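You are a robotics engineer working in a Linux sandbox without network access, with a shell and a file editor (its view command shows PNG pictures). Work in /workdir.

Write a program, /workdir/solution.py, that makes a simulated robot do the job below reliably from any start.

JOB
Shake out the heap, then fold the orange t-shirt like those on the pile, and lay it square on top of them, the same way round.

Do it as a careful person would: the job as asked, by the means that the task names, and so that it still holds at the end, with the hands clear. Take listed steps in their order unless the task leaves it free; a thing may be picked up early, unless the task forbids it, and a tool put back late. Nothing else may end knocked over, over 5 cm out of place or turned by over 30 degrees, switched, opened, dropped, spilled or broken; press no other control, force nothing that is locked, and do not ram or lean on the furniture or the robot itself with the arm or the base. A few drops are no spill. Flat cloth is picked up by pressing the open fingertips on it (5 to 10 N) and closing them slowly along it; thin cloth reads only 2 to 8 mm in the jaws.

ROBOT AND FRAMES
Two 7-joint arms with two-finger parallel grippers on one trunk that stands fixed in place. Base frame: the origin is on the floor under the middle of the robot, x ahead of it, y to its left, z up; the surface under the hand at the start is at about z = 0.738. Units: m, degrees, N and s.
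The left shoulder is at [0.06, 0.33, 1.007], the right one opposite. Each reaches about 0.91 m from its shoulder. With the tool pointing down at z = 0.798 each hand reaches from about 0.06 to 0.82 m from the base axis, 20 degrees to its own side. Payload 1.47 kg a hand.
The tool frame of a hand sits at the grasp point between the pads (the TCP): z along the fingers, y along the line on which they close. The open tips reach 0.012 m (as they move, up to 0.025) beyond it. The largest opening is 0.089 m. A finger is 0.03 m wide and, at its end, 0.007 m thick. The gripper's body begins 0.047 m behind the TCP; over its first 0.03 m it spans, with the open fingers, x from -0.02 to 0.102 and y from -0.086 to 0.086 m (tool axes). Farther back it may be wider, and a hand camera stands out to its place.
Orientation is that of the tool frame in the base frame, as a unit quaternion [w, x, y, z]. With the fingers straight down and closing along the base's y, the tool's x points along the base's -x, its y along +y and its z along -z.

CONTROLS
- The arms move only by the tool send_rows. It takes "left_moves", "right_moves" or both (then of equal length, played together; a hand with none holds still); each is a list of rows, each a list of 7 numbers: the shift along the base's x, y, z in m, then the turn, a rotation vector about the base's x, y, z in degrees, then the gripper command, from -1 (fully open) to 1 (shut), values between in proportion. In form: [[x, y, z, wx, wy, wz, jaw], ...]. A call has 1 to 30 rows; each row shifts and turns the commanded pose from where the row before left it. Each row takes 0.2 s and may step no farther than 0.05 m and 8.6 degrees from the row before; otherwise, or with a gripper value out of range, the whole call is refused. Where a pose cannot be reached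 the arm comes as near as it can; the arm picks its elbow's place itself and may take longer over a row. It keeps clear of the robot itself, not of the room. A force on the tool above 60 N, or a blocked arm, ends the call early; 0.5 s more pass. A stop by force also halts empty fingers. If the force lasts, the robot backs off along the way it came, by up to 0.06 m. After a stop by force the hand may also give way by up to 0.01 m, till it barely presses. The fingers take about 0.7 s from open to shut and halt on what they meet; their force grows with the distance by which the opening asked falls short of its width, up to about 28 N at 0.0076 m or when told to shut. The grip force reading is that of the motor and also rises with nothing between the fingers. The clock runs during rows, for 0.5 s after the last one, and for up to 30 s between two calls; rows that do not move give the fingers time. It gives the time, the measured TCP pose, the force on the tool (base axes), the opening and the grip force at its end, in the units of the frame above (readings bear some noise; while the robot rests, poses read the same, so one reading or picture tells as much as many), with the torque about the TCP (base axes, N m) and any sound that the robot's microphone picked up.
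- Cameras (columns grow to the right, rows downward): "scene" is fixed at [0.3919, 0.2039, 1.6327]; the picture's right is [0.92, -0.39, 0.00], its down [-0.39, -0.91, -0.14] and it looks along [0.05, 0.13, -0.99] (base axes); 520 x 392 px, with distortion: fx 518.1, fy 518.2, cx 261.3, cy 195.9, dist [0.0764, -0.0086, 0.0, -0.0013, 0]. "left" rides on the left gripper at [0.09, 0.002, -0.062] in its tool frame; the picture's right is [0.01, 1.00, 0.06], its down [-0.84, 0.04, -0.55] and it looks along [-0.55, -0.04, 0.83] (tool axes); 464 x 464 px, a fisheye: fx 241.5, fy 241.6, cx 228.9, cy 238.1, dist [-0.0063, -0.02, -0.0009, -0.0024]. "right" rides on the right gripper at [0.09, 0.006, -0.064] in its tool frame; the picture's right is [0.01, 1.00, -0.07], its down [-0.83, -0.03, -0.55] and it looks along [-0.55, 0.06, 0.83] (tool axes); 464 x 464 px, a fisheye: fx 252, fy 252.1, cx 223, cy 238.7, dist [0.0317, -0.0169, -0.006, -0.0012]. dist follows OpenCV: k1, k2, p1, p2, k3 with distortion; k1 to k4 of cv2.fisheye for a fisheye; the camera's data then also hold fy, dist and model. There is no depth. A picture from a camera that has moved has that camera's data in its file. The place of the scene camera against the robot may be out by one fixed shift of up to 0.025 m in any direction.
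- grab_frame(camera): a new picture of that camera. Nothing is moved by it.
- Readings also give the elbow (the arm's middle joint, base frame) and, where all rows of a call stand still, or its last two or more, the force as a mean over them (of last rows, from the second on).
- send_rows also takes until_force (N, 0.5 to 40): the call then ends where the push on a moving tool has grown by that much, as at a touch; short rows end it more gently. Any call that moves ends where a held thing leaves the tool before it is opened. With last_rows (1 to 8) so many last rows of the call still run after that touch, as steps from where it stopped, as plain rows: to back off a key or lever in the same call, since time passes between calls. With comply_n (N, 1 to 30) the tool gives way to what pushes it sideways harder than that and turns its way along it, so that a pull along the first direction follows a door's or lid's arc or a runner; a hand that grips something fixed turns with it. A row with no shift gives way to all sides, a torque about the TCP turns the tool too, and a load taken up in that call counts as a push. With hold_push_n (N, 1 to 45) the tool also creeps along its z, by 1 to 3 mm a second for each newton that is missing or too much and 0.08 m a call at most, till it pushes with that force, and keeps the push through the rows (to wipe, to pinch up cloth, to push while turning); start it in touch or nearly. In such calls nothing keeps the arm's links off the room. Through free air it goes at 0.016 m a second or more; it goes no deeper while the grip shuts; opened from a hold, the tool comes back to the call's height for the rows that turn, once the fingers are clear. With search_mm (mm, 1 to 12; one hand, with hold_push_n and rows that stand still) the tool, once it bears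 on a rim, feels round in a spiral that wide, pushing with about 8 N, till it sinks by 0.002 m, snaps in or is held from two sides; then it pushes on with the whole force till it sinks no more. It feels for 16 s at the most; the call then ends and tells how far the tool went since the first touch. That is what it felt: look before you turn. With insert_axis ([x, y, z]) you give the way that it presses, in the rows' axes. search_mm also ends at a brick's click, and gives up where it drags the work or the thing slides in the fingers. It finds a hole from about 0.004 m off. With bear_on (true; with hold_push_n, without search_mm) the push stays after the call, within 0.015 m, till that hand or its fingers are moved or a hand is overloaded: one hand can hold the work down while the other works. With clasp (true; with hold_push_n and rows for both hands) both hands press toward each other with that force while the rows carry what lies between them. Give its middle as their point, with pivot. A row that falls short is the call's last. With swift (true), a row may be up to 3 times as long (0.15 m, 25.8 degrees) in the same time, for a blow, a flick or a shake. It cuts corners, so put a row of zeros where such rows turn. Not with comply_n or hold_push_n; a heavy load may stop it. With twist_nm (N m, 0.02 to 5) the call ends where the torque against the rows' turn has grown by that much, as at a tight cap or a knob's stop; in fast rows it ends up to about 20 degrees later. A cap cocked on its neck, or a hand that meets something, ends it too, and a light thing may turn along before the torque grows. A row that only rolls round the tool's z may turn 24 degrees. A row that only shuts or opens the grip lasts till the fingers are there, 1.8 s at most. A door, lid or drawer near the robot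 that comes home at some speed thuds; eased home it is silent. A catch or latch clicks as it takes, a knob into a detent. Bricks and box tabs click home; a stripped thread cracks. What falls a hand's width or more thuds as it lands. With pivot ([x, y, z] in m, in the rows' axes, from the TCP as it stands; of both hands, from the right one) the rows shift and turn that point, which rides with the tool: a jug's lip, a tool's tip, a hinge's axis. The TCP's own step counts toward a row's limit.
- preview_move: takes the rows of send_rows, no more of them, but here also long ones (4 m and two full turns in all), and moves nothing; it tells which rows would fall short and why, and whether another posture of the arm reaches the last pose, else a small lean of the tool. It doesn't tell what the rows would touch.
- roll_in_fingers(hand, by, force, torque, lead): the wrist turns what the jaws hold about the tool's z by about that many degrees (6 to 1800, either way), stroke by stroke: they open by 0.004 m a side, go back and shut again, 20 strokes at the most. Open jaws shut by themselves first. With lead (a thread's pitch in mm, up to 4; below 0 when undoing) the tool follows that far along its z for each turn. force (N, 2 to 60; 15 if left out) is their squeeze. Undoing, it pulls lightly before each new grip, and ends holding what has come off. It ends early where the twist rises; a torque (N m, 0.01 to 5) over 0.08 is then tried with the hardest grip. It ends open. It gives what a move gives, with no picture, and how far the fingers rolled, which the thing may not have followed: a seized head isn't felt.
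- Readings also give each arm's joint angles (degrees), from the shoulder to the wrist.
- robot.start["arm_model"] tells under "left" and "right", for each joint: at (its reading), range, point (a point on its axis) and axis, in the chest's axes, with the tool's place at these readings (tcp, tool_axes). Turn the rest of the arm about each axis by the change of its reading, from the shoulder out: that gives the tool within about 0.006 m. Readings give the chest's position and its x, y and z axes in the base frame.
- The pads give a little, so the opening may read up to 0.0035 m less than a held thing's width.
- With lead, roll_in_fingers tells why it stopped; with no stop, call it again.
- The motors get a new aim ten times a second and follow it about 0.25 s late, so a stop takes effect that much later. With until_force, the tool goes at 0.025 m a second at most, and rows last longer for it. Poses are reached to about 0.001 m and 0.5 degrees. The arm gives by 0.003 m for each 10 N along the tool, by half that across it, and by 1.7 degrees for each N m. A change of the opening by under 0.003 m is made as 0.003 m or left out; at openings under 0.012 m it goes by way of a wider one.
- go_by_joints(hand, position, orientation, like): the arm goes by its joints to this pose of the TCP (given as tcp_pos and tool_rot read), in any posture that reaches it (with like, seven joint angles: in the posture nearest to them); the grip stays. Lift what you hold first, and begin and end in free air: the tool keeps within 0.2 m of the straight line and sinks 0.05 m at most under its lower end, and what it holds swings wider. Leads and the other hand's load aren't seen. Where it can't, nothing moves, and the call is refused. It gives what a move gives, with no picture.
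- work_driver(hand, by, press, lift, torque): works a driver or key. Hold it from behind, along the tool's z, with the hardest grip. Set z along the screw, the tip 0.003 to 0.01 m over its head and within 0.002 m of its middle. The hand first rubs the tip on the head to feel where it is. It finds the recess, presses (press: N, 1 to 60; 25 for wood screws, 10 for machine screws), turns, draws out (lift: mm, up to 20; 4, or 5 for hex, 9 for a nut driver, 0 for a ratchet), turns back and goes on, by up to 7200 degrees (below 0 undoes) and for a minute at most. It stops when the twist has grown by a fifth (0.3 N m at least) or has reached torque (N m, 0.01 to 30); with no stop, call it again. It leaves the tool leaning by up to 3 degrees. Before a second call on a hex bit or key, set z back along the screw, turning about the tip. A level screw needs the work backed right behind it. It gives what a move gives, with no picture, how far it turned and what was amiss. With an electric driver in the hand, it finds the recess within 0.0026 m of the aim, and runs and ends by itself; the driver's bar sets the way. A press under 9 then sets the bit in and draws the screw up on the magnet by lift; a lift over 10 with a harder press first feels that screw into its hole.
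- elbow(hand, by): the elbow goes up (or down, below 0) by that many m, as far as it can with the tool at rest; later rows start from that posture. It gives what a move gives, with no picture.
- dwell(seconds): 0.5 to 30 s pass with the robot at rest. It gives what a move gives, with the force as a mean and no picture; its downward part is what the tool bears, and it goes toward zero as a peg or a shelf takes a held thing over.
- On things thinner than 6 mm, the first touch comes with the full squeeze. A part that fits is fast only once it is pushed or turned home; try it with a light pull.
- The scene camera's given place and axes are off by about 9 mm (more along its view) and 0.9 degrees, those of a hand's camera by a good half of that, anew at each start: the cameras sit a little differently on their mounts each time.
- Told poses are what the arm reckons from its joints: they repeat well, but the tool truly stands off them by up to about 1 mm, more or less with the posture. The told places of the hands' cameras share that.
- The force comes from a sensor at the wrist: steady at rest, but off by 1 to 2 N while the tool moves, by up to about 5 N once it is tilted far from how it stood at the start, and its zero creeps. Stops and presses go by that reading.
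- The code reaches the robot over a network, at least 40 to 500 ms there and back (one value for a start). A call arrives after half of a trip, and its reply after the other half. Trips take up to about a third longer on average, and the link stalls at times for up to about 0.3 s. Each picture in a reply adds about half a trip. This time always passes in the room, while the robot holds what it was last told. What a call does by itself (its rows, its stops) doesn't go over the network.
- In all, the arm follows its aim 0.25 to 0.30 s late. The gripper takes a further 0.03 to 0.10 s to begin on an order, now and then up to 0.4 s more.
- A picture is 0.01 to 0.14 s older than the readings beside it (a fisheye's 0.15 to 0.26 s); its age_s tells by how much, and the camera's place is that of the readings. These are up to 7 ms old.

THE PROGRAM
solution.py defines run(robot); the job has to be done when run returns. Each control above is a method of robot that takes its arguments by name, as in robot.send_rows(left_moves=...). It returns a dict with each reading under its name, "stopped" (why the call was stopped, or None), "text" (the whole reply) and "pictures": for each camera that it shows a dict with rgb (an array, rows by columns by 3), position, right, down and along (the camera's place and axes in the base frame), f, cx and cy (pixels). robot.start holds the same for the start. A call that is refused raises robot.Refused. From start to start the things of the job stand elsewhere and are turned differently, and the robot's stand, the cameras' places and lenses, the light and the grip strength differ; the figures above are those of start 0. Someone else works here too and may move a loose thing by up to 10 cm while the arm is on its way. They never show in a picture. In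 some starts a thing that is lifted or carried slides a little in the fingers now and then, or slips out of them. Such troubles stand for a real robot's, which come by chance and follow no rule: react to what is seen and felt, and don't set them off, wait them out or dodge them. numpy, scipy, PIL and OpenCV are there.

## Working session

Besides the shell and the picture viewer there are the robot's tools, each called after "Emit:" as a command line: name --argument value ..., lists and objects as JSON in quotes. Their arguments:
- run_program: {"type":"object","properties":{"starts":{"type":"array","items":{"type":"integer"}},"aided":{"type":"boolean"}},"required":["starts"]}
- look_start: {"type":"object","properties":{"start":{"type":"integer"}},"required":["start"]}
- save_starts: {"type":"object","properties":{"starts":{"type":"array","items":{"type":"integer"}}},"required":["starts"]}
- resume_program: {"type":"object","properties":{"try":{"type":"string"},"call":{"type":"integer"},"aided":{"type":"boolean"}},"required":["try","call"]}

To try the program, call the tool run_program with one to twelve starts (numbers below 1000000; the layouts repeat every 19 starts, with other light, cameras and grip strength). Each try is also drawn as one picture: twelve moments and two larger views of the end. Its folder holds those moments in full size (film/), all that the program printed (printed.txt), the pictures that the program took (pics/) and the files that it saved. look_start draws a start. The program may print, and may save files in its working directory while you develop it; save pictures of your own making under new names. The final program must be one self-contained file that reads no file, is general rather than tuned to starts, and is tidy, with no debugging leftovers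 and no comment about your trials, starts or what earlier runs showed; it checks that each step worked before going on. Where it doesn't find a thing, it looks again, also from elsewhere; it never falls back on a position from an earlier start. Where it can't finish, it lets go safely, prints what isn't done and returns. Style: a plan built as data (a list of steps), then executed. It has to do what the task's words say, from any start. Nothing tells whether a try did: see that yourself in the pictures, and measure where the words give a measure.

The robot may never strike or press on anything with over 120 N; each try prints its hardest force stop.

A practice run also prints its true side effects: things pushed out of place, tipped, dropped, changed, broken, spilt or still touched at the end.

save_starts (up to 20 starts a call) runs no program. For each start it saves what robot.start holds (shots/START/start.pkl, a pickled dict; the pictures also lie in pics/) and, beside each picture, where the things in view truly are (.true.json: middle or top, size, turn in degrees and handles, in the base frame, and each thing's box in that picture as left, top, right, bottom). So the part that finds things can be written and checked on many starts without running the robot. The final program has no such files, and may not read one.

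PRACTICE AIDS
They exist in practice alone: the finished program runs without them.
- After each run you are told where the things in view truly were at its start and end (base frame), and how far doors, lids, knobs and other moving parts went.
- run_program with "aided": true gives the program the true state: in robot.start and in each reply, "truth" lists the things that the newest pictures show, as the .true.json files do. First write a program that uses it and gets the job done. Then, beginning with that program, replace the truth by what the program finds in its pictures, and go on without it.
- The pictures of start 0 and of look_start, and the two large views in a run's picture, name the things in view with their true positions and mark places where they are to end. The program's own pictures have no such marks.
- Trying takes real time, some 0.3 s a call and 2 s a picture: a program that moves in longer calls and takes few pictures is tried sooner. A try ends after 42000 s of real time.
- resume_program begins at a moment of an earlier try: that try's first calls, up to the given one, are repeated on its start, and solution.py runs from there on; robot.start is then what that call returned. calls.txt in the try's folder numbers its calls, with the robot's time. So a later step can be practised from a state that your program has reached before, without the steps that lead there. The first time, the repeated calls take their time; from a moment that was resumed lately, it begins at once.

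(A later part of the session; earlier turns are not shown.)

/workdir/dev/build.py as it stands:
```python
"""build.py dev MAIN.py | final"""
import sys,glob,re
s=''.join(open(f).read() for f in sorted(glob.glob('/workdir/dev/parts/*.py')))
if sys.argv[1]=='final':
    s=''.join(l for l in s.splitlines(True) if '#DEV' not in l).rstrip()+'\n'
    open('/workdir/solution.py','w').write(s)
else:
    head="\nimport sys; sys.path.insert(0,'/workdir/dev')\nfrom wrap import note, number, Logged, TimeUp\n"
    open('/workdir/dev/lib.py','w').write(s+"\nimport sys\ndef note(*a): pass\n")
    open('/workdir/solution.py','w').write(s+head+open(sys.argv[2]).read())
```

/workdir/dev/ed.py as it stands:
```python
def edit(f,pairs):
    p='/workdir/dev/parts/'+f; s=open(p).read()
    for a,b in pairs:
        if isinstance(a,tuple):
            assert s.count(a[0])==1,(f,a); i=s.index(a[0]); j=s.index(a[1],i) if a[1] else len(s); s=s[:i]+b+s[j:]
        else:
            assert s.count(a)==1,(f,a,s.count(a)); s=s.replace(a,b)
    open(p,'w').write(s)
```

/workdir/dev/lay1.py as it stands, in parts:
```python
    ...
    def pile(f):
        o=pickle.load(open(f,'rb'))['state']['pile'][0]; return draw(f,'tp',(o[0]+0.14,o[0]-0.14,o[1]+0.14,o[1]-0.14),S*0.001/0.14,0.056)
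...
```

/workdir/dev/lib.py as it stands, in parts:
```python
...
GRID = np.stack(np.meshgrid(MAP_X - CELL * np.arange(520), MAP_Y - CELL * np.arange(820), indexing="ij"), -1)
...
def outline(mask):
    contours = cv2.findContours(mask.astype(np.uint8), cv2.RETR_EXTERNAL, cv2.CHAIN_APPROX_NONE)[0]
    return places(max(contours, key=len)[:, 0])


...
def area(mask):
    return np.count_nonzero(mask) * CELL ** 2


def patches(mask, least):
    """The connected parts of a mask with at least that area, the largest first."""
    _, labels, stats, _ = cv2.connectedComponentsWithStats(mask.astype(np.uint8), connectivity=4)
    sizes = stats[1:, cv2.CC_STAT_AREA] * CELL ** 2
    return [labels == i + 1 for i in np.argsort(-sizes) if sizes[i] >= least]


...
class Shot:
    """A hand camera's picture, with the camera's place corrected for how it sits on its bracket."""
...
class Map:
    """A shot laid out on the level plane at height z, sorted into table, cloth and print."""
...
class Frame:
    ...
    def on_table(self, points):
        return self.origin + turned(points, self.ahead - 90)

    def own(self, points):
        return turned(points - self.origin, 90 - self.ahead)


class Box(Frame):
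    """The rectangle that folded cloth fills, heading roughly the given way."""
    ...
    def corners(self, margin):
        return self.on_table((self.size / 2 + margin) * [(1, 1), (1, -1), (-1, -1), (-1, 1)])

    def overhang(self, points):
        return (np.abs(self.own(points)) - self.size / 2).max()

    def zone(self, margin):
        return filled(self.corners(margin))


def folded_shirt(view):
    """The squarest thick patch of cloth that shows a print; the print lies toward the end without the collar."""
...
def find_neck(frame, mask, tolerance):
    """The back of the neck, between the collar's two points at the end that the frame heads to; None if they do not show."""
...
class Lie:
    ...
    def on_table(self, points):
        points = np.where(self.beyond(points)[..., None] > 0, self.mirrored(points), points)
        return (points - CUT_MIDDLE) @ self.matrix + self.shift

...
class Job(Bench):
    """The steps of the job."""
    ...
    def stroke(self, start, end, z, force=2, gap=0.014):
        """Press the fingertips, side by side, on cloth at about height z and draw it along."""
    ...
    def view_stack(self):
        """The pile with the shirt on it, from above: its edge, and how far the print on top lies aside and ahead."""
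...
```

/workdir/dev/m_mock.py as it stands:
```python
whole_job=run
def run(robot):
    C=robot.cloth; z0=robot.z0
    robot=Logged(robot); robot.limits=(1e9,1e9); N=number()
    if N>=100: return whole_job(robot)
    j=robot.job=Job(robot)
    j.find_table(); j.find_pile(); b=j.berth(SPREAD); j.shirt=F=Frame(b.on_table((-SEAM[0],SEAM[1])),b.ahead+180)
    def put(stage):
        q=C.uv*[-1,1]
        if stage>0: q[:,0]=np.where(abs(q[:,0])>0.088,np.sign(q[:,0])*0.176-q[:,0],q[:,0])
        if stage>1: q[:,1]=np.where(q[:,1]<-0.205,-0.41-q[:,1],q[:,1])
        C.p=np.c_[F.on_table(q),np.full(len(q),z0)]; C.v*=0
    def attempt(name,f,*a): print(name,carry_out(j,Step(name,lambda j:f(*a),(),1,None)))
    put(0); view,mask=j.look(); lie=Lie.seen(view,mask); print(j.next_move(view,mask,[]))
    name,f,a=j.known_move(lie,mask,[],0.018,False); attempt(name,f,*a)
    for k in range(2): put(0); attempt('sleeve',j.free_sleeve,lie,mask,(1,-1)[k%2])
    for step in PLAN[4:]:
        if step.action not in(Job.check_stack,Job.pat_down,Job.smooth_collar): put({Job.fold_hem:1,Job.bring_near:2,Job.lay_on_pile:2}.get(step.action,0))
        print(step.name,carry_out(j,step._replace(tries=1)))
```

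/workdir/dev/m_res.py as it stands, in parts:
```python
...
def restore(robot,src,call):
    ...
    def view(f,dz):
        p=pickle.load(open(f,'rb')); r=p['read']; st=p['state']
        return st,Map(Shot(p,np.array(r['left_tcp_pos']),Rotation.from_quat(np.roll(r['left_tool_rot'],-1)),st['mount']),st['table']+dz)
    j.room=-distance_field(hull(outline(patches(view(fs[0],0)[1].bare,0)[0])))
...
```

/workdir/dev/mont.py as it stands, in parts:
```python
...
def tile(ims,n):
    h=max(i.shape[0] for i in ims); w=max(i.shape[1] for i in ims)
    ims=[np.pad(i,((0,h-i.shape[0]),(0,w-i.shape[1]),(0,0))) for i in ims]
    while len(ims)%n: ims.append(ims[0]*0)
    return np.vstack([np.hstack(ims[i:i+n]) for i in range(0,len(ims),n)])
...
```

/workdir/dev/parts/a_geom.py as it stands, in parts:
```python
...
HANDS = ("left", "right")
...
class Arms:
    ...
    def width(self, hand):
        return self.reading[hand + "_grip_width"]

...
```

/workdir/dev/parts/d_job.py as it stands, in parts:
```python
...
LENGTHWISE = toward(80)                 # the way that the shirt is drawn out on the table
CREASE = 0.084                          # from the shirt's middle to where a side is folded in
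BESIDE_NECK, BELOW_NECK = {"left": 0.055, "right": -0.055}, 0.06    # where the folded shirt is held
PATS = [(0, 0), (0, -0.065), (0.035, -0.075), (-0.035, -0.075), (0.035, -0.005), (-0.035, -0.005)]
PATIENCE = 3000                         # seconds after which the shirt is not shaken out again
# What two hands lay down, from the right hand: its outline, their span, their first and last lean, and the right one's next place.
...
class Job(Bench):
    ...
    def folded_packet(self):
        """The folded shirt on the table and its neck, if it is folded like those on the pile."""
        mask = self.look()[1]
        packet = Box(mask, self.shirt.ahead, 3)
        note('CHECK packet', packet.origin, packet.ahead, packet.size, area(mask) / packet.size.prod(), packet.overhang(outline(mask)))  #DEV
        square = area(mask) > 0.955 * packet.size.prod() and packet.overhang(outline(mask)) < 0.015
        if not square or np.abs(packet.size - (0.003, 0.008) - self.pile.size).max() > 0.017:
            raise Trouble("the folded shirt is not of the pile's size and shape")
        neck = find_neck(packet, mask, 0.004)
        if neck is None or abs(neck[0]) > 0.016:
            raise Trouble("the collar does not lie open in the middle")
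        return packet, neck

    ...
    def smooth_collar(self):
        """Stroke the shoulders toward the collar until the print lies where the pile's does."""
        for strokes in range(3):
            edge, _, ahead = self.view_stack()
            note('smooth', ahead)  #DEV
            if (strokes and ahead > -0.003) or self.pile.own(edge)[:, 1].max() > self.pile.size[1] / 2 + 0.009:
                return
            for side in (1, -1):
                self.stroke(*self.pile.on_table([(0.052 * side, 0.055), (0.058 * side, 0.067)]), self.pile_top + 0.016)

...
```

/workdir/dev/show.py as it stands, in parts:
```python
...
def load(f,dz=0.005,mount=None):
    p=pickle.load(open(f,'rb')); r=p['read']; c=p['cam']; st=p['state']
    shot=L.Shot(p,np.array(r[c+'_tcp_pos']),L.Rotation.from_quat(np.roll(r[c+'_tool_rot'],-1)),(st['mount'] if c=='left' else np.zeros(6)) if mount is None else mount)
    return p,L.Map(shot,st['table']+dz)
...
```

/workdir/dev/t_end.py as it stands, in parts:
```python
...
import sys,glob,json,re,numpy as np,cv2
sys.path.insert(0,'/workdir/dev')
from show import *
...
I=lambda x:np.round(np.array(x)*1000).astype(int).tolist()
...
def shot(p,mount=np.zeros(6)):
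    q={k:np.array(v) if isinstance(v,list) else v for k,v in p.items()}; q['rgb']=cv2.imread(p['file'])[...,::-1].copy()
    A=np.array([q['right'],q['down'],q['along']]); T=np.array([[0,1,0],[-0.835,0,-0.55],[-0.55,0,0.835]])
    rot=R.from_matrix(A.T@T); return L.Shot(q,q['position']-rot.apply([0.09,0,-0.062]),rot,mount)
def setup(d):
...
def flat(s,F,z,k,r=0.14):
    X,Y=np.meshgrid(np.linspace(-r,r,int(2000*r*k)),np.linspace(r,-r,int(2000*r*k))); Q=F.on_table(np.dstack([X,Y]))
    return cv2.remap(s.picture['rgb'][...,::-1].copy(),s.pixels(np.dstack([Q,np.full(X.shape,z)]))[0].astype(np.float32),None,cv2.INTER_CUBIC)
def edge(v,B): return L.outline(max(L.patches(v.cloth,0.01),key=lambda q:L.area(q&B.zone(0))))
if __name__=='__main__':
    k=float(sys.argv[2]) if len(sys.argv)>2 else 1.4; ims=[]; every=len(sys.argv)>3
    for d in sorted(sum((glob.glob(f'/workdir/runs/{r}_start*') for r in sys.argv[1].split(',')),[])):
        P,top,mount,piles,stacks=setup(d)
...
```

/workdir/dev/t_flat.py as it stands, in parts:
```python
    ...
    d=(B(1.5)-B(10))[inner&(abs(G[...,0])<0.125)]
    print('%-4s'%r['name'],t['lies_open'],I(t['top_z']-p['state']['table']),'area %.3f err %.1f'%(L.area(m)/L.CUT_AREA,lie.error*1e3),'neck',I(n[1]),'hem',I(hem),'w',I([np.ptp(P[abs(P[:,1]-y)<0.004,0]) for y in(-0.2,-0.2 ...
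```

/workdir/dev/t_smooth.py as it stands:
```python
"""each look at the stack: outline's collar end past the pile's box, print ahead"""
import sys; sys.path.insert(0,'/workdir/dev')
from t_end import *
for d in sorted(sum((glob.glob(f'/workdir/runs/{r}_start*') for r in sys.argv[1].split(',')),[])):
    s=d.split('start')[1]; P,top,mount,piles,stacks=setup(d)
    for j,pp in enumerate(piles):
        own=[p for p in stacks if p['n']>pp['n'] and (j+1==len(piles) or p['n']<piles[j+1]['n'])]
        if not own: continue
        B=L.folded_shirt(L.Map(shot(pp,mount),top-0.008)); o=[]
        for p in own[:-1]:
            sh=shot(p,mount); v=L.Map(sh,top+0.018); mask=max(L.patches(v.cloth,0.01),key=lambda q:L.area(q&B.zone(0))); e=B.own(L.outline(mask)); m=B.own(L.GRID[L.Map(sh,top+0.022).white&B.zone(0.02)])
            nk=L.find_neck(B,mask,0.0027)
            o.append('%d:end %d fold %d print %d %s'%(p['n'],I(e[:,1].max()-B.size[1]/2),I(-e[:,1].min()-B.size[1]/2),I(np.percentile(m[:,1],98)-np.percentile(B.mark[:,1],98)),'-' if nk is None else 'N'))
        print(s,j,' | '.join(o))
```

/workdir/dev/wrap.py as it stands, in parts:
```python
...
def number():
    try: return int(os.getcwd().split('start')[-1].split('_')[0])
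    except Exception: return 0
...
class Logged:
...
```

View /tmp/m.png

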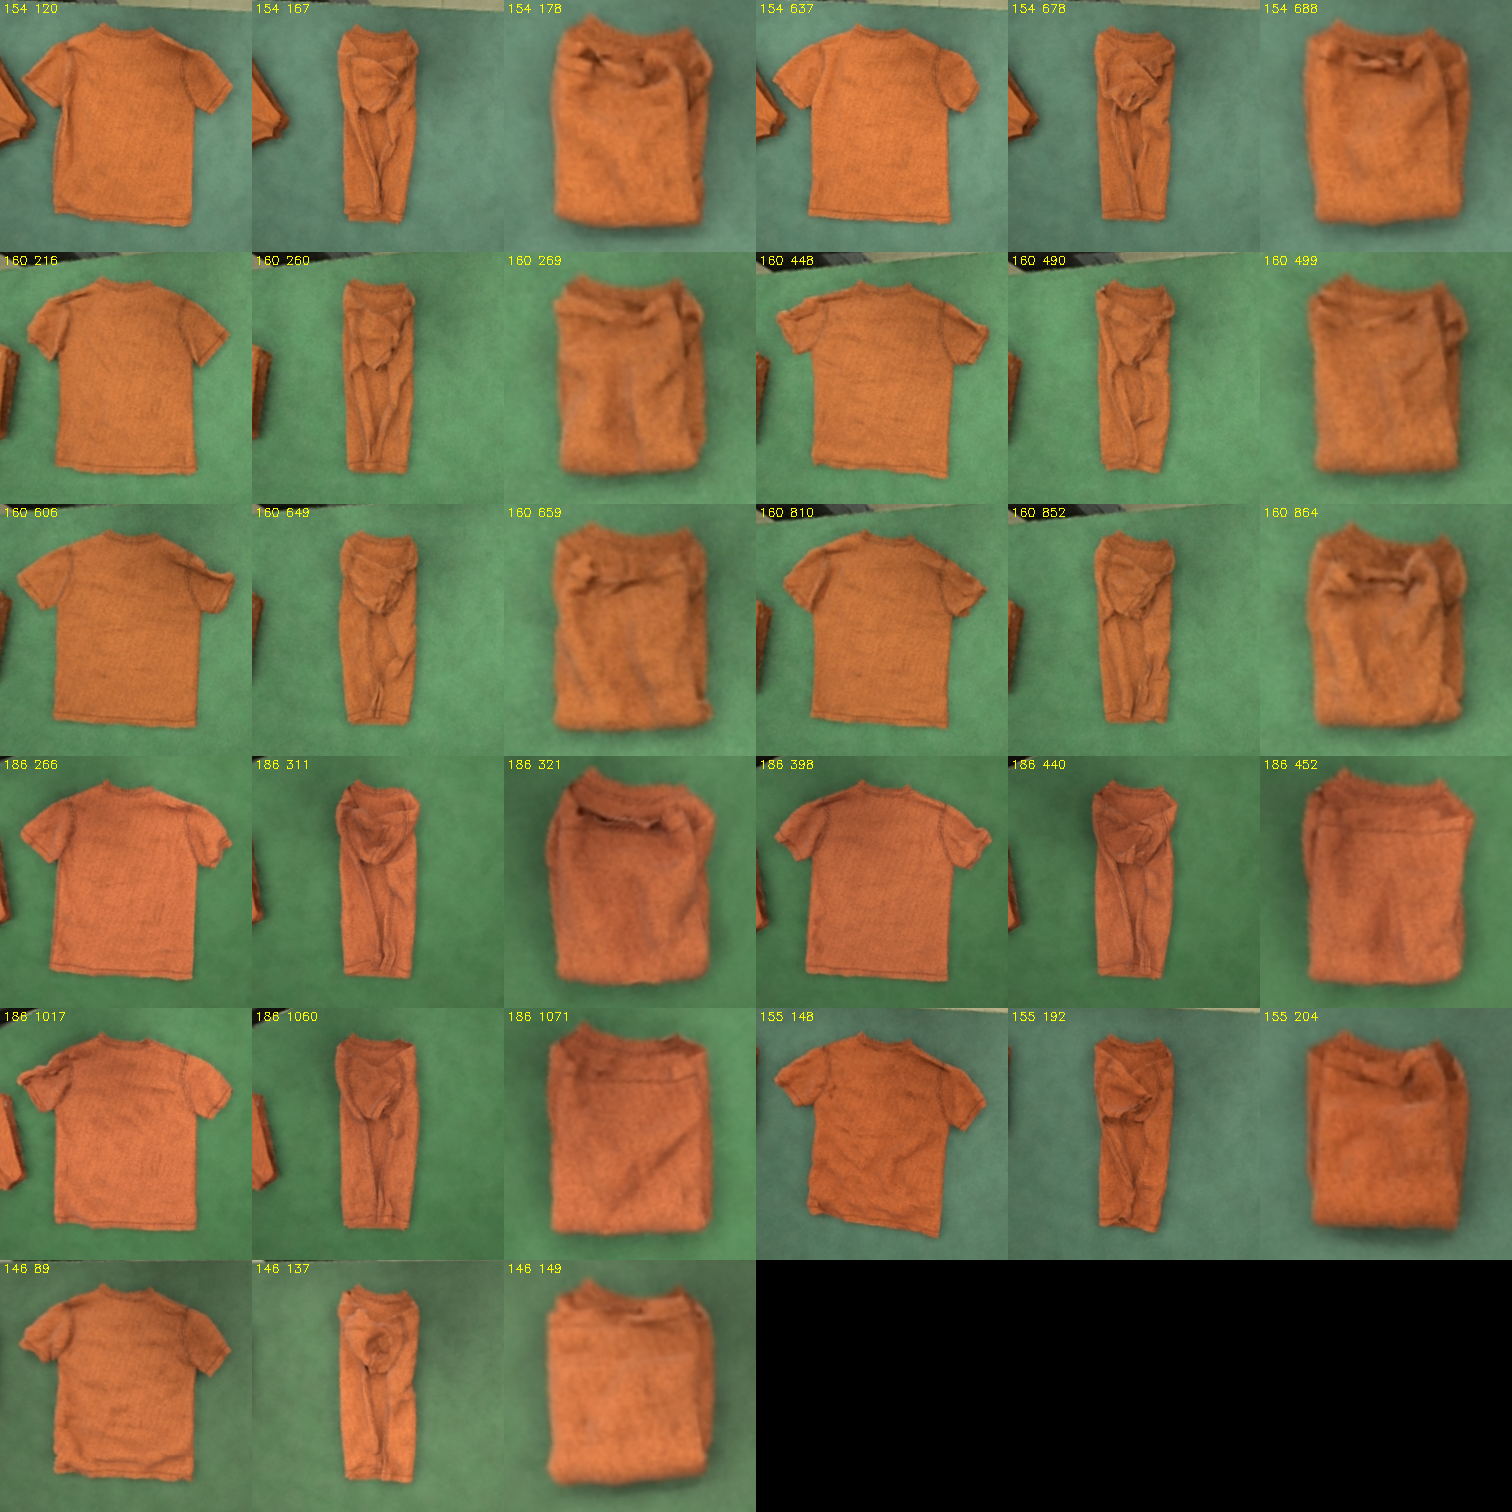

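```bash
cd /workdir && python3 - <<'E'
import json,glob
for n in (0,3,8,13,15):
    T=[t for f in glob.glob(f'/workdir/shots/{n}/pics/*scene.true.json') for t in json.load(open(f))['things'] if t['name'].startswith('folded')]
    print(n,[(t.get('size'),t['top_z']) for t in T])
print(T[:1])
E
cat > dev/t_len2.py <<'E'
import sys; sys.path.insert(0,'/workdir/dev')
from t_end import *
from multiprocessing import Pool
def one(d):
    P,top,mount,piles,stacks=setup(d); table=top-0.036; B=L.folded_shirt(L.Map(shot(piles[0],mount),top-0.008)); prev=None; out=[]; hist=[]
    for p in P[10:]:
        if p['position'][2]<1.28: continue
        f=L.patches(L.Map(shot(p,mount),table+0.005).cloth&~B.zone(0.035),0.012)
        if not f: continue
        m=f[0]; K=L.Box(m,170); hist.append((p,m))
        if prev and prev[1].size[1]>0.36 and prev[1].size[0]<0.22 and K.size[1]<0.27 and K.size[0]<0.23:
            q=prev[1].own(L.GRID[prev[2]]); sp=q[abs(q[:,0])<0.02,1]; hem=q[q[:,1]<sp.min()+0.05]
            k=K.own(L.GRID[m]); nk=L.find_neck(K,m,0.006)
            fl=[h for h in hist if L.area(h[1])>0.95*L.CUT_AREA][-1]; q0=prev[1].own(L.GRID[fl[1]])
            out.append((d[-3:],p['n'],'area %.3f'%(L.area(fl[1])/L.CUT_AREA),'flat',I(np.ptp(q0[abs(q0[:,0])<0.02,1])),'strip',I(np.ptp(sp)),'hemw',I(np.ptp(hem[:,0])),'packet',I(K.size),'neck-fold',None if nk is None else I(nk[1]-k[abs(k[:,0])<0.02,1].min()),'over',I(K.overhang(L.outline(m))),'pile',I(B.size)))
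        prev=p,K,m
    return out
if __name__=='__main__':
    for o in Pool(4).map(one,sorted(sum((glob.glob(f'/workdir/runs/{r}_start*') for r in sys.argv[1].split(',')),[]))):
        for r in o: print(*r)
E
timeout 560 python3 dev/t_len2.py 023,026
```

```text
0 [(None, 0.779), (None, 0.758)]
3 [(None, 0.773), (None, 0.753)]
8 [(None, 0.784), (None, 0.763)]
13 [(None, 0.775), (None, 0.754)]
15 [(None, 0.79), (None, 0.77)]
[{'name': 'folded orange t-shirt', 'centre': [0.417, 0.167, 0.779], 'corners': [[0.289, 0.128, 0.779], [0.479, 0.054, 0.785], [0.526, 0.234, 0.787], [0.324, 0.262, 0.78]], 'top_z': 0.79, 'box': [265, 229, 433, 391]}]
137 221 area 1.045 flat 407 strip 410 hemw 148 packet [186, 217] neck-fold 215 over 15 pile [181, 212]
137 353 area 1.050 flat 418 strip 419 hemw 156 packet [177, 218] neck-fold 219 over 11 pile [181, 212]
138 214 area 1.047 flat 425 strip 421 hemw 145 packet [181, 213] neck-fold 211 over 10 pile [180, 211]
139 255 area 1.061 flat 426 strip 423 hemw 146 packet [172, 221] neck-fold 220 over 10 pile [180, 211]
140 170 area 1.076 flat 426 strip 422 hemw 144 packet [173, 210] neck-fold 207 over 10 pile [180, 211]
141 217 area 1.045 flat 415 strip 419 hemw 148 packet [174, 212] neck-fold 210 over 10 pile [181, 211]
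142 173 area 1.045 flat 429 strip 431 hemw 145 packet [188, 221] neck-fold 218 over 12 pile [183, 214]
143 314 area 1.061 flat 425 strip 424 hemw 151 packet [181, 216] neck-fold 213 over 10 pile [180, 211]
144 633 area 1.070 flat 421 strip 423 hemw 141 packet [171, 218] neck-fold 216 over 11 pile [182, 213]
148 218 area 1.074 flat 429 strip 419 hemw 142 packet [179, 224] neck-fold 227 over 7 pile [180, 211]
148 389 area 1.080 flat 432 strip 426 hemw 151 packet [169, 223] neck-fold 220 over 10 pile [180, 211]
149 158 area 1.049 flat 416 strip 420 hemw 147 packet [187, 214] neck-fold 214 over 12 pile [182, 213]
150 235 area 1.064 flat 429 strip 428 hemw 137 packet [170, 217] neck-fold 216 over 10 pile [180, 209]
151 194 area 1.071 flat 427 strip 421 hemw 150 packet [182, 210] neck-fold 209 over 9 pile [181, 211]
145 216 area 1.040 flat 428 strip 423 hemw 149 packet [178, 224] neck-fold 221 over 12 pile [180, 211]
146 149 area 1.034 flat 419 strip 421 hemw 154 packet [180, 211] neck-fold 210 over 12 pile [181, 211]
147 171 area 1.057 flat 425 strip 423 hemw 138 packet [176, 215] neck-fold 213 over 12 pile [182, 213]
152 187 area 1.053 flat 421 strip 423 hemw 148 packet [175, 220] neck-fold 216 over 14 pile [182, 212]
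153 171 area 1.043 flat 414 strip 416 hemw 157 packet [183, 219] neck-fold 218 over 11 pile [182, 213]
154 178 area 1.044 flat 431 strip 425 hemw 136 packet [167, 219] neck-fold 216 over 13 pile [182, 213]
154 688 area 1.040 flat 427 strip 419 hemw 142 packet [176, 210] neck-fold 210 over 11 pile [182, 213]
155 204 area 1.013 flat 420 strip 422 hemw 138 packet [175, 206] neck-fold 201 over 11 pile [180, 210]
160 269 area 1.027 flat 428 strip 422 hemw 137 packet [161, 210] neck-fold 209 over 9 pile [181, 212]
160 499 area 1.028 flat 413 strip 413 hemw 142 packet [163, 208] neck-fold 205 over 11 pile [181, 212]
160 659 area 1.077 flat 429 strip 425 hemw 145 packet [168, 220] neck-fold 218 over 8 pile [181, 212]
160 864 area 1.013 flat 423 strip 420 hemw 143 packet [169, 211] neck-fold 207 over 13 pile [181, 212]
162 206 area 1.054 flat 420 strip 421 hemw 150 packet [174, 215] neck-fold 212 over 10 pile [180, 210]
163 196 area 1.076 flat 417 strip 426 hemw 146 packet [192, 228] neck-fold 225 over 14 pile [185, 216]
167 235 area 1.047 flat 422 strip 422 hemw 146 packet [180, 222] neck-fold 220 over 12 pile [181, 210]
186 321 area 1.077 flat 426 strip 429 hemw 154 packet [178, 226] neck-fold 224 over 16 pile [181, 212]
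186 452 area 1.093 flat 432 strip 429 hemw 153 packet [179, 227] neck-fold 225 over 14 pile [181, 212]
186 1071 area 1.079 flat 425 strip 424 hemw 155 packet [181, 222] neck-fold 220 over 14 pile [181, 212]
```

```bash
cd /workdir && cat > dev/mk_state.py <<'E'
import sys,pickle; sys.path.insert(0,'/workdir/dev')
from t_end import *
for a in sys.argv[1:]:
    P,top,mount,piles,stacks=setup('/workdir/runs/'+a); B=L.folded_shirt(L.Map(shot(piles[-1],mount),top-0.008))
    pickle.dump(dict(top=top,mount=mount,pile=B.__dict__),open(f'/workdir/dev/state_{a.split("start")[1]}.pkl','wb')); print(a,top,B.origin,B.ahead)
E
python3 dev/mk_state.py 026_start146 026_start155 023_start141 026_start153
cat > dev/m_res2.py <<'E'
import traceback,pickle
def run(robot):
    robot=Logged(robot); robot.limits=(1e9,1e9); j=robot.job=Job(robot); st=pickle.load(open(f'/workdir/dev/state_{number()}.pkl','rb'))
    j.mount,j.pile_top,j.table=st['mount'],st['top'],st['top']-0.036; j.pile=Box.__new__(Box); j.pile.__dict__.update(st['pile'])
    j.arms.gap={h:j.arms.width(h) for h in HANDS}
    def see(tag=''):
        edge,aside,ahead=j.view_stack(); o=j.pile.own(edge)
        print(tag,'end %.0f fold %.0f print %.0f aside %.0f'%(1000*(o[:,1].max()-j.pile.size[1]/2),1000*(-o[:,1].min()-j.pile.size[1]/2),1000*ahead,1000*aside))
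    try: exec(open('/workdir/dev/exp.py').read(),globals()); experiment(j,see)
    except Exception as e: print(traceback.format_exc())
E
cat > dev/exp.py <<'E'
def experiment(j,see):
    see('before')
    for k in range(3):
        for side in (1,-1):
            j.stroke(*j.pile.on_table([(0.052 * side, 0.055), (0.058 * side, 0.067)]), j.pile_top + 0.016)
        see(k)
E
cat > dev/t_res.py <<'E'
import sys,pickle; sys.path.insert(0,'/workdir/dev')
from t_end import *
ims=[]
for a in sys.argv[1:]:
    st=pickle.load(open(f'/workdir/dev/state_{a.split("start")[1]}.pkl','rb')); B=L.Box.__new__(L.Box); B.__dict__.update(st['pile'])
    for f in sorted(glob.glob(f'/workdir/runs/{a}/p*_l.pkl')):
        p=pickle.load(open(f,'rb')); r=p['read']; s=L.Shot(p,np.array(r['left_tcp_pos']),R.from_quat(np.roll(r['left_tool_rot'],-1)),st['mount'])
        im=flat(s,B,st['top']+0.018,1.5); q=B.own(B.corners(0)); cv2.polylines(im,[np.round(np.c_[q[:,0]+0.14,0.14-q[:,1]]*1500).astype(np.int32)],True,(255,255,0),1); cv2.putText(im,a+' '+f.split('/')[-1][:4],(3,15),0,0.5,(0,255,255),1); ims.append(im)
cv2.imwrite('/tmp/m.png',tile(ims,4))
E
python3 dev/build.py dev dev/m_res2.py
```

```text
026_start146 0.7666 [ 0.43082648 -0.00497805] -7.3728969450912825
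026_start155 0.7681 [0.40402188 0.03110604] -0.12404964624616355
023_start141 0.7745 [0.48915206 0.04505369] -14.243414833740207
026_start153 0.7783 [0.43505601 0.14598359] -0.0668819665912661
```

Emit:
resume_program --try "026_start146" --call 160

```text
start 146: the program ran to its end; ended at 358 s after 38 calls; force stops 0; side effects: none; picture: runs/027_start146/film.png
truly, at the start (base frame, m): orange t-shirt middle [0.466, 0.354, 0.769], its own corners (two of the hem, then the upper outer ends) [[0.457, 0.31, 0.736], [0.439, 0.361, 0.736], [0.458, 0.47, 0.735], [0.522, 0.313, 0.735]], the middle of its top edge [0.467, 0.384, 0.791], 19% lying open; folded orange t-shirt middle [0.434, -0.008, 0.764]; folded orange t-shirt middle [0.441, -0.002, 0.744]
truly, at the end (base frame, m): orange t-shirt middle [0.443, -0.002, 0.774], its own corners (two of the hem, then the upper outer ends) [[0.547, -0.001, 0.799], [0.522, -0.024, 0.779], [0.46, 0.037, 0.774], [0.446, -0.05, 0.778]], the middle of its top edge [0.54, -0.01, 0.79], 26% lying open; folded orange t-shirt middle [0.437, -0.008, 0.756]; folded orange t-shirt middle [0.442, -0.002, 0.741]
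before end 13 fold -8 print -0 aside -9
0 end 13 fold -8 print 8 aside -9
1 end 16 fold -8 print 16 aside -10
2 end 19 fold -8 print 24 aside -10
```

```bash
cd /workdir && python3 dev/t_res.py 027_start146
```

```text
(no output)
```

View /tmp/m.png

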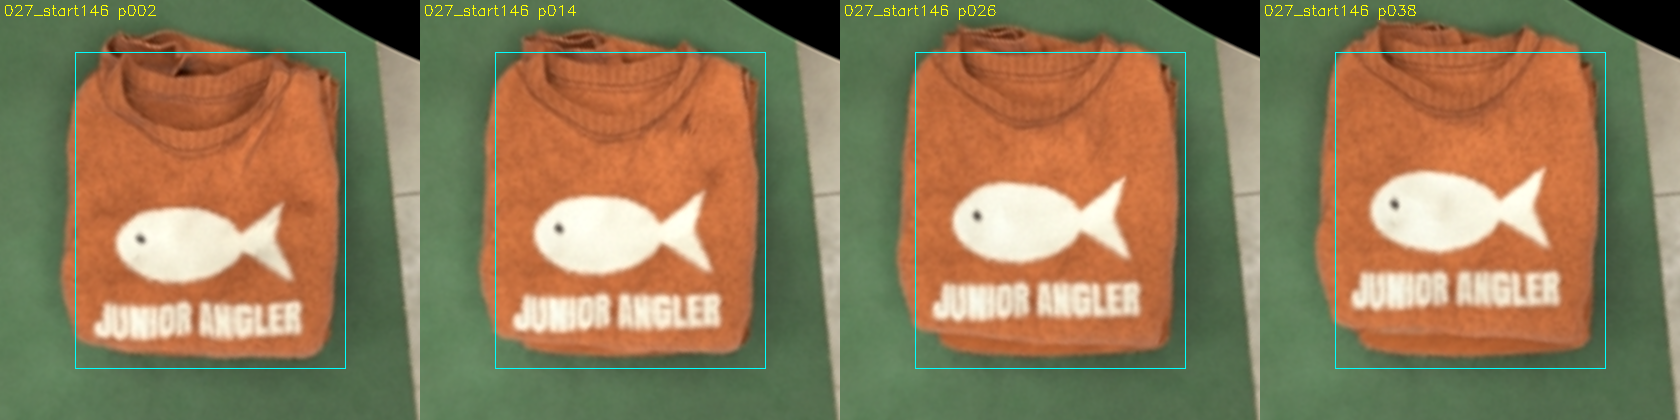

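```bash
cd /workdir && python3 - <<'E'
import sys; sys.path.insert(0,'dev')
from ed import edit
edit('d_job.py',[
('''        """Stroke the shoulders toward the collar until the print lies where the pile's does."""''',
 '''        """Stroke the shoulders toward the collar, so that they cover the hem and the print lies where the pile's does."""'''),
('''            if (strokes and ahead > -0.003) or self.pile.own(edge)[:, 1].max() > self.pile.size[1] / 2 + 0.009:
''','''            beyond = self.pile.own(edge)[:, 1].max() - self.pile.size[1] / 2
            hem_shows = not strokes and beyond > ahead + 0.0075
            if (strokes and ahead > -0.003) or (beyond > 0.009 and not hem_shows):
'''),
('packet.size - (0.003, 0.008) - self.pile.size','packet.size - (0, 0.008) - self.pile.size'),
('CREASE = 0.084 ','CREASE = 0.085 '),
('PATIENCE = 3000 ','PATIENCE = 3600 '),
])
E
python3 dev/build.py dev dev/m_mock.py && timeout 500 python3 dev/mock2.py 15 | tail -5; python3 dev/build.py final && cp solution.py dev/final_v4.py && mkdir -p dev/bak028 && cp dev/parts/*.py dev/bak028/ && grep -n 'note(\|sys\.\|DEV\|show(' solution.py; diff dev/final_v3.py solution.py; python3 -c "import solution"
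```

```text
lay the shirt on the pile False
pat it down True
smooth its collar True
see that it lies neatly on the pile True
15 ok 285 mount [ 0.0054  0.0005 -0.0068  0.0027 -0.0028  0.0053] pile [0.417 0.167] -14.6 0.75
648c648
< CREASE = 0.084                          # from the shirt's middle to where a side is folded in
---
> CREASE = 0.085                          # from the shirt's middle to where a side is folded in
651c651
< PATIENCE = 3000                         # seconds after which the shirt is not shaken out again
---
> PATIENCE = 3600                         # seconds after which the shirt is not shaken out again
1000c1000
<         if not square or np.abs(packet.size - (0.003, 0.008) - self.pile.size).max() > 0.017:
---
>         if not square or np.abs(packet.size - (0, 0.008) - self.pile.size).max() > 0.017:
1081c1081
<         """Stroke the shoulders toward the collar until the print lies where the pile's does."""
---
>         """Stroke the shoulders toward the collar, so that they cover the hem and the print lies where the pile's does."""
1084c1084,1086
<             if (strokes and ahead > -0.003) or self.pile.own(edge)[:, 1].max() > self.pile.size[1] / 2 + 0.009:
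---
>             beyond = self.pile.own(edge)[:, 1].max() - self.pile.size[1] / 2
>             hem_shows = not strokes and beyond > ahead + 0.0075
>             if (strokes and ahead > -0.003) or (beyond > 0.009 and not hem_shows):
```

```bash
cd /workdir && cmp solution.py dev/final_v4.py && echo same && ls -d runs/02[7-9]*
```

```text
same
runs/027_start146
```

Emit:
run_program --starts '[156,157,158,159,161,165,168,169,170,174,179,205]'

```text
start 156: the program ran to its end; ended at 745 s after 401 calls; force stops 0; side effects: none; picture: runs/028_start156/film.png
truly, at the start (base frame, m): orange t-shirt middle [0.437, 0.426, 0.769], its own corners (two of the hem, then the upper outer ends) [[0.447, 0.373, 0.74], [0.42, 0.418, 0.74], [0.44, 0.478, 0.739], [0.518, 0.372, 0.739]], the middle of its top edge [0.443, 0.486, 0.764], 19% lying open; folded orange t-shirt middle [0.418, 0.063, 0.768]; folded orange t-shirt middle [0.422, 0.07, 0.748]
truly, at the end (base frame, m): orange t-shirt middle [0.406, 0.066, 0.779], its own corners (two of the hem, then the upper outer ends) [[0.506, 0.085, 0.792], [0.498, 0.089, 0.796], [0.401, 0.099, 0.782], [0.438, 0.026, 0.785]], the middle of its top edge [0.495, 0.089, 0.798], 25% lying open
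Could not fold in the other side and its sleeve, as the sleeve does not lie open.
Could not fold in the other side and its sleeve, as the sleeve does not lie open.
Could not fold in the other side and its sleeve, as the sleeve does not lie open.
The shirt lies folded on the pile.

start 157: the program ran to its end; ended at 454 s after 247 calls; force stops 0; side effects: none; picture: runs/028_start157/film.png
truly, at the start (base frame, m): orange t-shirt middle [0.474, 0.322, 0.775], its own corners (two of the hem, then the upper outer ends) [[0.482, 0.288, 0.741], [0.505, 0.311, 0.741], [0.534, 0.381, 0.74], [0.551, 0.248, 0.744]], the middle of its top edge [0.456, 0.385, 0.745], 17% lying open; folded orange t-shirt middle [0.401, -0.004, 0.769]; folded orange t-shirt middle [0.406, 0.003, 0.749]
truly, at the end (base frame, m): orange t-shirt middle [0.395, 0.006, 0.78], its own corners (two of the hem, then the upper outer ends) [[0.496, -0.009, 0.784], [0.491, -0.006, 0.789], [0.406, 0.051, 0.776], [0.411, -0.035, 0.786]], the middle of its top edge [0.489, 0.01, 0.791], 25% lying open
The shirt lies folded on the pile.

start 158: the program ran to its end; ended at 508 s after 255 calls; force stops 0; side effects: none; picture: runs/028_start158/film.png
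truly, at the start (base frame, m): orange t-shirt middle [0.538, 0.315, 0.775], its own corners (two of the hem, then the upper outer ends) [[0.586, 0.234, 0.744], [0.559, 0.271, 0.744], [0.558, 0.392, 0.743], [0.588, 0.269, 0.773]], the middle of its top edge [0.53, 0.364, 0.759], 17% lying open; folded orange t-shirt middle [0.588, 0.03, 0.772]; folded orange t-shirt middle [0.588, 0.039, 0.752]
truly, at the end (base frame, m): orange t-shirt middle [0.573, 0.019, 0.781], its own corners (two of the hem, then the upper outer ends) [[0.635, 0.076, 0.786], [0.641, 0.067, 0.788], [0.55, 0.049, 0.781], [0.605, 0.0, 0.784]], the middle of its top edge [0.656, 0.101, 0.785], 29% lying open
The shirt lies folded on the pile.

start 159: the program ran to its end; ended at 462 s after 227 calls; force stops 0; side effects: none; picture: runs/028_start159/film.png
truly, at the start (base frame, m): orange t-shirt middle [0.449, 0.378, 0.774], its own corners (two of the hem, then the upper outer ends) [[0.528, 0.385, 0.743], [0.456, 0.374, 0.743], [0.397, 0.475, 0.743], [0.505, 0.303, 0.743]], the middle of its top edge [0.365, 0.398, 0.747], 20% lying open; folded orange t-shirt middle [0.47, -0.006, 0.772]; folded orange t-shirt middle [0.476, 0.0, 0.752]
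truly, at the end (base frame, m): orange t-shirt middle [0.464, -0.003, 0.781], its own corners (two of the hem, then the upper outer ends) [[0.567, -0.01, 0.787], [0.548, -0.016, 0.79], [0.468, 0.042, 0.781], [0.474, -0.038, 0.786]], the middle of its top edge [0.563, 0.003, 0.79], 26% lying open
The shirt lies folded on the pile.

start 161: the program ran to its end; ended at 350 s after 197 calls; force stops 0; side effects: none; picture: runs/028_start161/film.png
truly, at the start (base frame, m): orange t-shirt middle [0.486, 0.336, 0.774], its own corners (two of the hem, then the upper outer ends) [[0.565, 0.334, 0.743], [0.493, 0.331, 0.743], [0.446, 0.439, 0.743], [0.533, 0.255, 0.743]], the middle of its top edge [0.405, 0.366, 0.747], 20% lying open; folded orange t-shirt middle [0.439, 0.03, 0.771]; folded orange t-shirt middle [0.446, 0.034, 0.752]
truly, at the end (base frame, m): orange t-shirt middle [0.436, 0.036, 0.783], its own corners (two of the hem, then the upper outer ends) [[0.52, 0.006, 0.79], [0.501, 0.023, 0.788], [0.449, 0.071, 0.779], [0.433, -0.01, 0.794]], the middle of its top edge [0.539, 0.003, 0.796], 26% lying open
The shirt lies folded on the pile.

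start 165: the program ran to its end; ended at 365 s after 204 calls; force stops 0; side effects: none; picture: runs/028_start165/film.png
truly, at the start (base frame, m): orange t-shirt middle [0.466, 0.354, 0.769], its own corners (two of the hem, then the upper outer ends) [[0.457, 0.31, 0.736], [0.439, 0.361, 0.736], [0.458, 0.47, 0.735], [0.522, 0.313, 0.735]], the middle of its top edge [0.467, 0.384, 0.791], 19% lying open; folded orange t-shirt middle [0.434, -0.008, 0.764]; folded orange t-shirt middle [0.441, -0.002, 0.744]
truly, at the end (base frame, m): orange t-shirt middle [0.431, -0.005, 0.774], its own corners (two of the hem, then the upper outer ends) [[0.52, -0.033, 0.778], [0.514, -0.031, 0.783], [0.447, 0.041, 0.771], [0.434, -0.053, 0.779]], the middle of its top edge [0.53, -0.027, 0.791], 26% lying open
The shirt lies folded on the pile.

start 168: the program ran to its end; ended at 604 s after 319 calls; force stops 0; side effects: none; picture: runs/028_start168/film.png
truly, at the start (base frame, m): orange t-shirt middle [0.525, 0.361, 0.773], its own corners (two of the hem, then the upper outer ends) [[0.616, 0.449, 0.751], [0.565, 0.444, 0.751], [0.468, 0.474, 0.75], [0.59, 0.294, 0.75]], the middle of its top edge [0.433, 0.371, 0.755], 24% lying open; folded orange t-shirt middle [0.522, 0.034, 0.779]; folded orange t-shirt middle [0.525, 0.042, 0.759]
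truly, at the end (base frame, m): orange t-shirt middle [0.515, 0.038, 0.789], its own corners (two of the hem, then the upper outer ends) [[0.61, 0.061, 0.801], [0.605, 0.052, 0.803], [0.514, 0.082, 0.785], [0.548, -0.001, 0.795]], the middle of its top edge [0.609, 0.068, 0.804], 26% lying open
The shirt lies folded on the pile.

start 169: the program ran to its end; ended at 1122 s after 604 calls; force stops 0; side effects: none; picture: runs/028_start169/film.png
truly, at the start (base frame, m): orange t-shirt middle [0.458, 0.369, 0.769], its own corners (two of the hem, then the upper outer ends) [[0.526, 0.393, 0.74], [0.465, 0.396, 0.761], [0.397, 0.442, 0.739], [0.541, 0.306, 0.739]], the middle of its top edge [0.394, 0.385, 0.742], 18% lying open; folded orange t-shirt middle [0.501, 0.125, 0.767]; folded orange t-shirt middle [0.507, 0.131, 0.748]
truly, at the end (base frame, m): orange t-shirt middle [0.507, 0.131, 0.778], its own corners (two of the hem, then the upper outer ends) [[0.598, 0.135, 0.787], [0.595, 0.117, 0.787], [0.532, 0.183, 0.778], [0.531, 0.084, 0.78]], the middle of its top edge [0.61, 0.12, 0.791], 25% lying open
Could not see that it lies neatly on the pile, as the shirt stands out over the pile.
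Could not fold the hem up to the shoulders, as the folded shirt is not of the pile's size and shape.
Could not fold the hem up to the shoulders, as the shirt does not lie at its full length.
Could not fold the hem up to the shoulders, as the shirt does not lie at its full length.
The shirt lies folded on the pile.

start 170: the program ran to its end; ended at 382 s after 215 calls; force stops 0; side effects: none; picture: runs/028_start170/film.png
truly, at the start (base frame, m): orange t-shirt middle [0.487, 0.341, 0.777], its own corners (two of the hem, then the upper outer ends) [[0.566, 0.341, 0.747], [0.494, 0.336, 0.747], [0.443, 0.442, 0.747], [0.537, 0.261, 0.747]], the middle of its top edge [0.405, 0.368, 0.751], 20% lying open; folded orange t-shirt middle [0.469, -0.024, 0.775]; folded orange t-shirt middle [0.475, -0.02, 0.755]
truly, at the end (base frame, m): orange t-shirt middle [0.462, -0.013, 0.785], its own corners (two of the hem, then the upper outer ends) [[0.549, -0.057, 0.793], [0.543, -0.054, 0.796], [0.503, 0.016, 0.783], [0.443, -0.058, 0.787]], the middle of its top edge [0.562, -0.039, 0.789], 25% lying open
The shirt lies folded on the pile.

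start 174: the program ran to its end; ended at 628 s after 310 calls; force stops 0; side effects: none; picture: runs/028_start174/film.png
truly, at the start (base frame, m): orange t-shirt middle [0.424, 0.314, 0.768], its own corners (two of the hem, then the upper outer ends) [[0.399, 0.257, 0.734], [0.407, 0.298, 0.734], [0.48, 0.309, 0.734], [0.466, 0.228, 0.734]], the middle of its top edge [0.431, 0.382, 0.734], 19% lying open; folded orange t-shirt middle [0.409, 0.03, 0.762]; folded orange t-shirt middle [0.414, 0.036, 0.743]
truly, at the end (base frame, m): orange t-shirt middle [0.404, 0.03, 0.773], its own corners (two of the hem, then the upper outer ends) [[0.502, 0.037, 0.782], [0.499, 0.033, 0.784], [0.413, 0.076, 0.777], [0.391, -0.019, 0.775]], the middle of its top edge [0.502, 0.041, 0.785], 24% lying open
Letting go to look again, as the fingers closed on nothing.
The shirt lies folded on the pile.

start 179: the program ran to its end; ended at 1096 s after 565 calls; force stops 0; side effects: none; picture: runs/028_start179/film.png
truly, at the start (base frame, m): orange t-shirt middle [0.486, 0.363, 0.772], its own corners (two of the hem, then the upper outer ends) [[0.56, 0.378, 0.745], [0.492, 0.387, 0.745], [0.406, 0.407, 0.789], [0.538, 0.294, 0.744]], the middle of its top edge [0.397, 0.407, 0.749], 19% lying open; folded orange t-shirt middle [0.492, 0.043, 0.773]; folded orange t-shirt middle [0.499, 0.047, 0.753]
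truly, at the end (base frame, m): orange t-shirt middle [0.482, 0.048, 0.784], its own corners (two of the hem, then the upper outer ends) [[0.568, 0.021, 0.788], [0.559, 0.016, 0.792], [0.517, 0.086, 0.783], [0.504, 0.038, 0.79]], the middle of its top edge [0.583, 0.022, 0.795], 25% lying open
Could not fold the hem up to the shoulders, as the folded shirt is not of the pile's size and shape.
Could not fold the hem up to the shoulders, as the shirt does not lie at its full length.
Could not fold the hem up to the shoulders, as the shirt does not lie at its full length.
Could not fold the hem up to the shoulders, as the folded shirt is not of the pile's size and shape.
Could not fold the hem up to the shoulders, as the shirt does not lie at its full length.
Could not fold the hem up to the shoulders, as the shirt does not lie at its full length.
The shirt lies folded on the pile.

start 205: the program ran to its end; ended at 384 s after 216 calls; force stops 0; side effects: none; picture: runs/028_start205/film.png
truly, at the start (base frame, m): orange t-shirt middle [0.455, 0.41, 0.783], its own corners (two of the hem, then the upper outer ends) [[0.46, 0.34, 0.751], [0.467, 0.38, 0.751], [0.39, 0.461, 0.751], [0.563, 0.403, 0.751]], the middle of its top edge [0.421, 0.462, 0.766], 20% lying open; folded orange t-shirt middle [0.417, 0.167, 0.779]; folded orange t-shirt middle [0.424, 0.172, 0.76]
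truly, at the end (base frame, m): orange t-shirt middle [0.409, 0.172, 0.79], its own corners (two of the hem, then the upper outer ends) [[0.487, 0.164, 0.794], [0.478, 0.136, 0.8], [0.44, 0.206, 0.792], [0.435, 0.128, 0.794]], the middle of its top edge [0.501, 0.142, 0.792], 25% lying open
The shirt lies folded on the pile.
```

```bash
cd /workdir && python3 dev/t_smooth.py 028 && python3 dev/t_end.py 028
```

```text
156 1 389:end 1 fold 4 print -18 - | 410:end 0 fold 5 print -23 - | 423:end 1 fold 2 print -16 - | 435:end 1 fold -4 print -11 -
157 1 227:end 0 fold -7 print -8 - | 249:end 0 fold -5 print -17 - | 262:end 0 fold -7 print -12 - | 275:end 3 fold -9 print -5 -
158 1 260:end 5 fold 9 print 3 N | 281:end -1 fold 13 print -5 - | 294:end 6 fold 10 print 4 -
159 1 215:end 1 fold 3 print -8 - | 237:end 1 fold -1 print -10 - | 250:end -1 fold -3 print -4 - | 263:end 4 fold -7 print 4 -
161 1 194:end 7 fold -6 print 18 - | 216:end 3 fold -6 print 12 - | 229:end 13 fold -8 print 18 -
165 1 200:end 5 fold -5 print 8 - | 223:end 1 fold -5 print -1 - | 236:end 6 fold -7 print 8 -
168 1 327:end 6 fold -4 print 0 - | 348:end 4 fold -5 print -6 - | 361:end 5 fold -5 print 2 -
169 1 226:end 21 fold -6 print 30 N | 248:end 15 fold -8 print 21 N
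169 2 625:end 11 fold -4 print 13 - | 645:end 5 fold -4 print 6 - | 658:end 13 fold -4 print 16 -
170 1 213:end 3 fold 0 print -2 - | 235:end 0 fold -4 print -8 - | 248:end 5 fold -1 print 0 -
174 1 318:end 3 fold -7 print 0 - | 339:end 1 fold -7 print -4 - | 352:end 8 fold -7 print 2 -
179 1 560:end 1 fold 9 print -14 - | 581:end 1 fold 8 print -19 - | 593:end 1 fold 6 print -13 - | 605:end 0 fold 3 print -7 -
205 1 215:end 7 fold 0 print 18 - | 237:end 0 fold 0 print 5 - | 250:end 4 fold -1 print 11 -
156 lay 1 over pile: right,collar [0, -4] left,fold [5, -9] box 8 print [-1, -5] 0.62 pile moved [0, 0] 0 [178, 209]
157 lay 1 over pile: right,collar [-7, -2] left,fold [11, -11] box 14 print [-14, 0] 0.87 pile moved [0, 0] 0 [180, 210]
158 lay 1 over pile: right,collar [8, -1] left,fold [5, 8] box 10 print [0, 4] 1.00 pile moved [0, 0] -0 [182, 212]
159 lay 1 over pile: right,collar [-4, -5] left,fold [6, -12] box 7 print [-2, 4] 0.95 pile moved [1, 0] 1 [182, 213]
161 lay 1 over pile: right,collar [3, 4] left,fold [8, -11] box 12 print [-10, 17] 0.92 pile moved [0, 1] -0 [179, 210]
165 lay 1 over pile: right,collar [-1, -1] left,fold [4, -10] box 7 print [-6, 8] 0.94 pile moved [0, 1] 1 [180, 211]
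168 lay 1 over pile: right,collar [-4, -2] left,fold [6, -7] box 8 print [-6, 3] 1.00 pile moved [0, 0] 2 [177, 208]
169 lay 2 over pile: right,collar [1, 6] left,fold [8, -6] box 13 print [-6, 16] 1.09 pile moved [2, 1] -0 [176, 208]
170 lay 1 over pile: right,collar [-7, -3] left,fold [10, -4] box 13 print [-16, 1] 0.91 pile moved [0, 0] 0 [181, 212]
174 lay 1 over pile: right,collar [-1, -1] left,fold [-7, -8] box 8 print [1, 2] 0.91 pile moved [-2, 0] 1 [180, 210]
179 lay 1 over pile: right,collar [-1, -2] left,fold [8, -4] box 12 print [8, 1] 0.93 pile moved [0, 0] -0 [182, 213]
205 lay 1 over pile: right,collar [2, -3] left,fold [1, -4] box 5 print [-7, 12] 0.92 pile moved [0, 0] 1 [182, 212]
```

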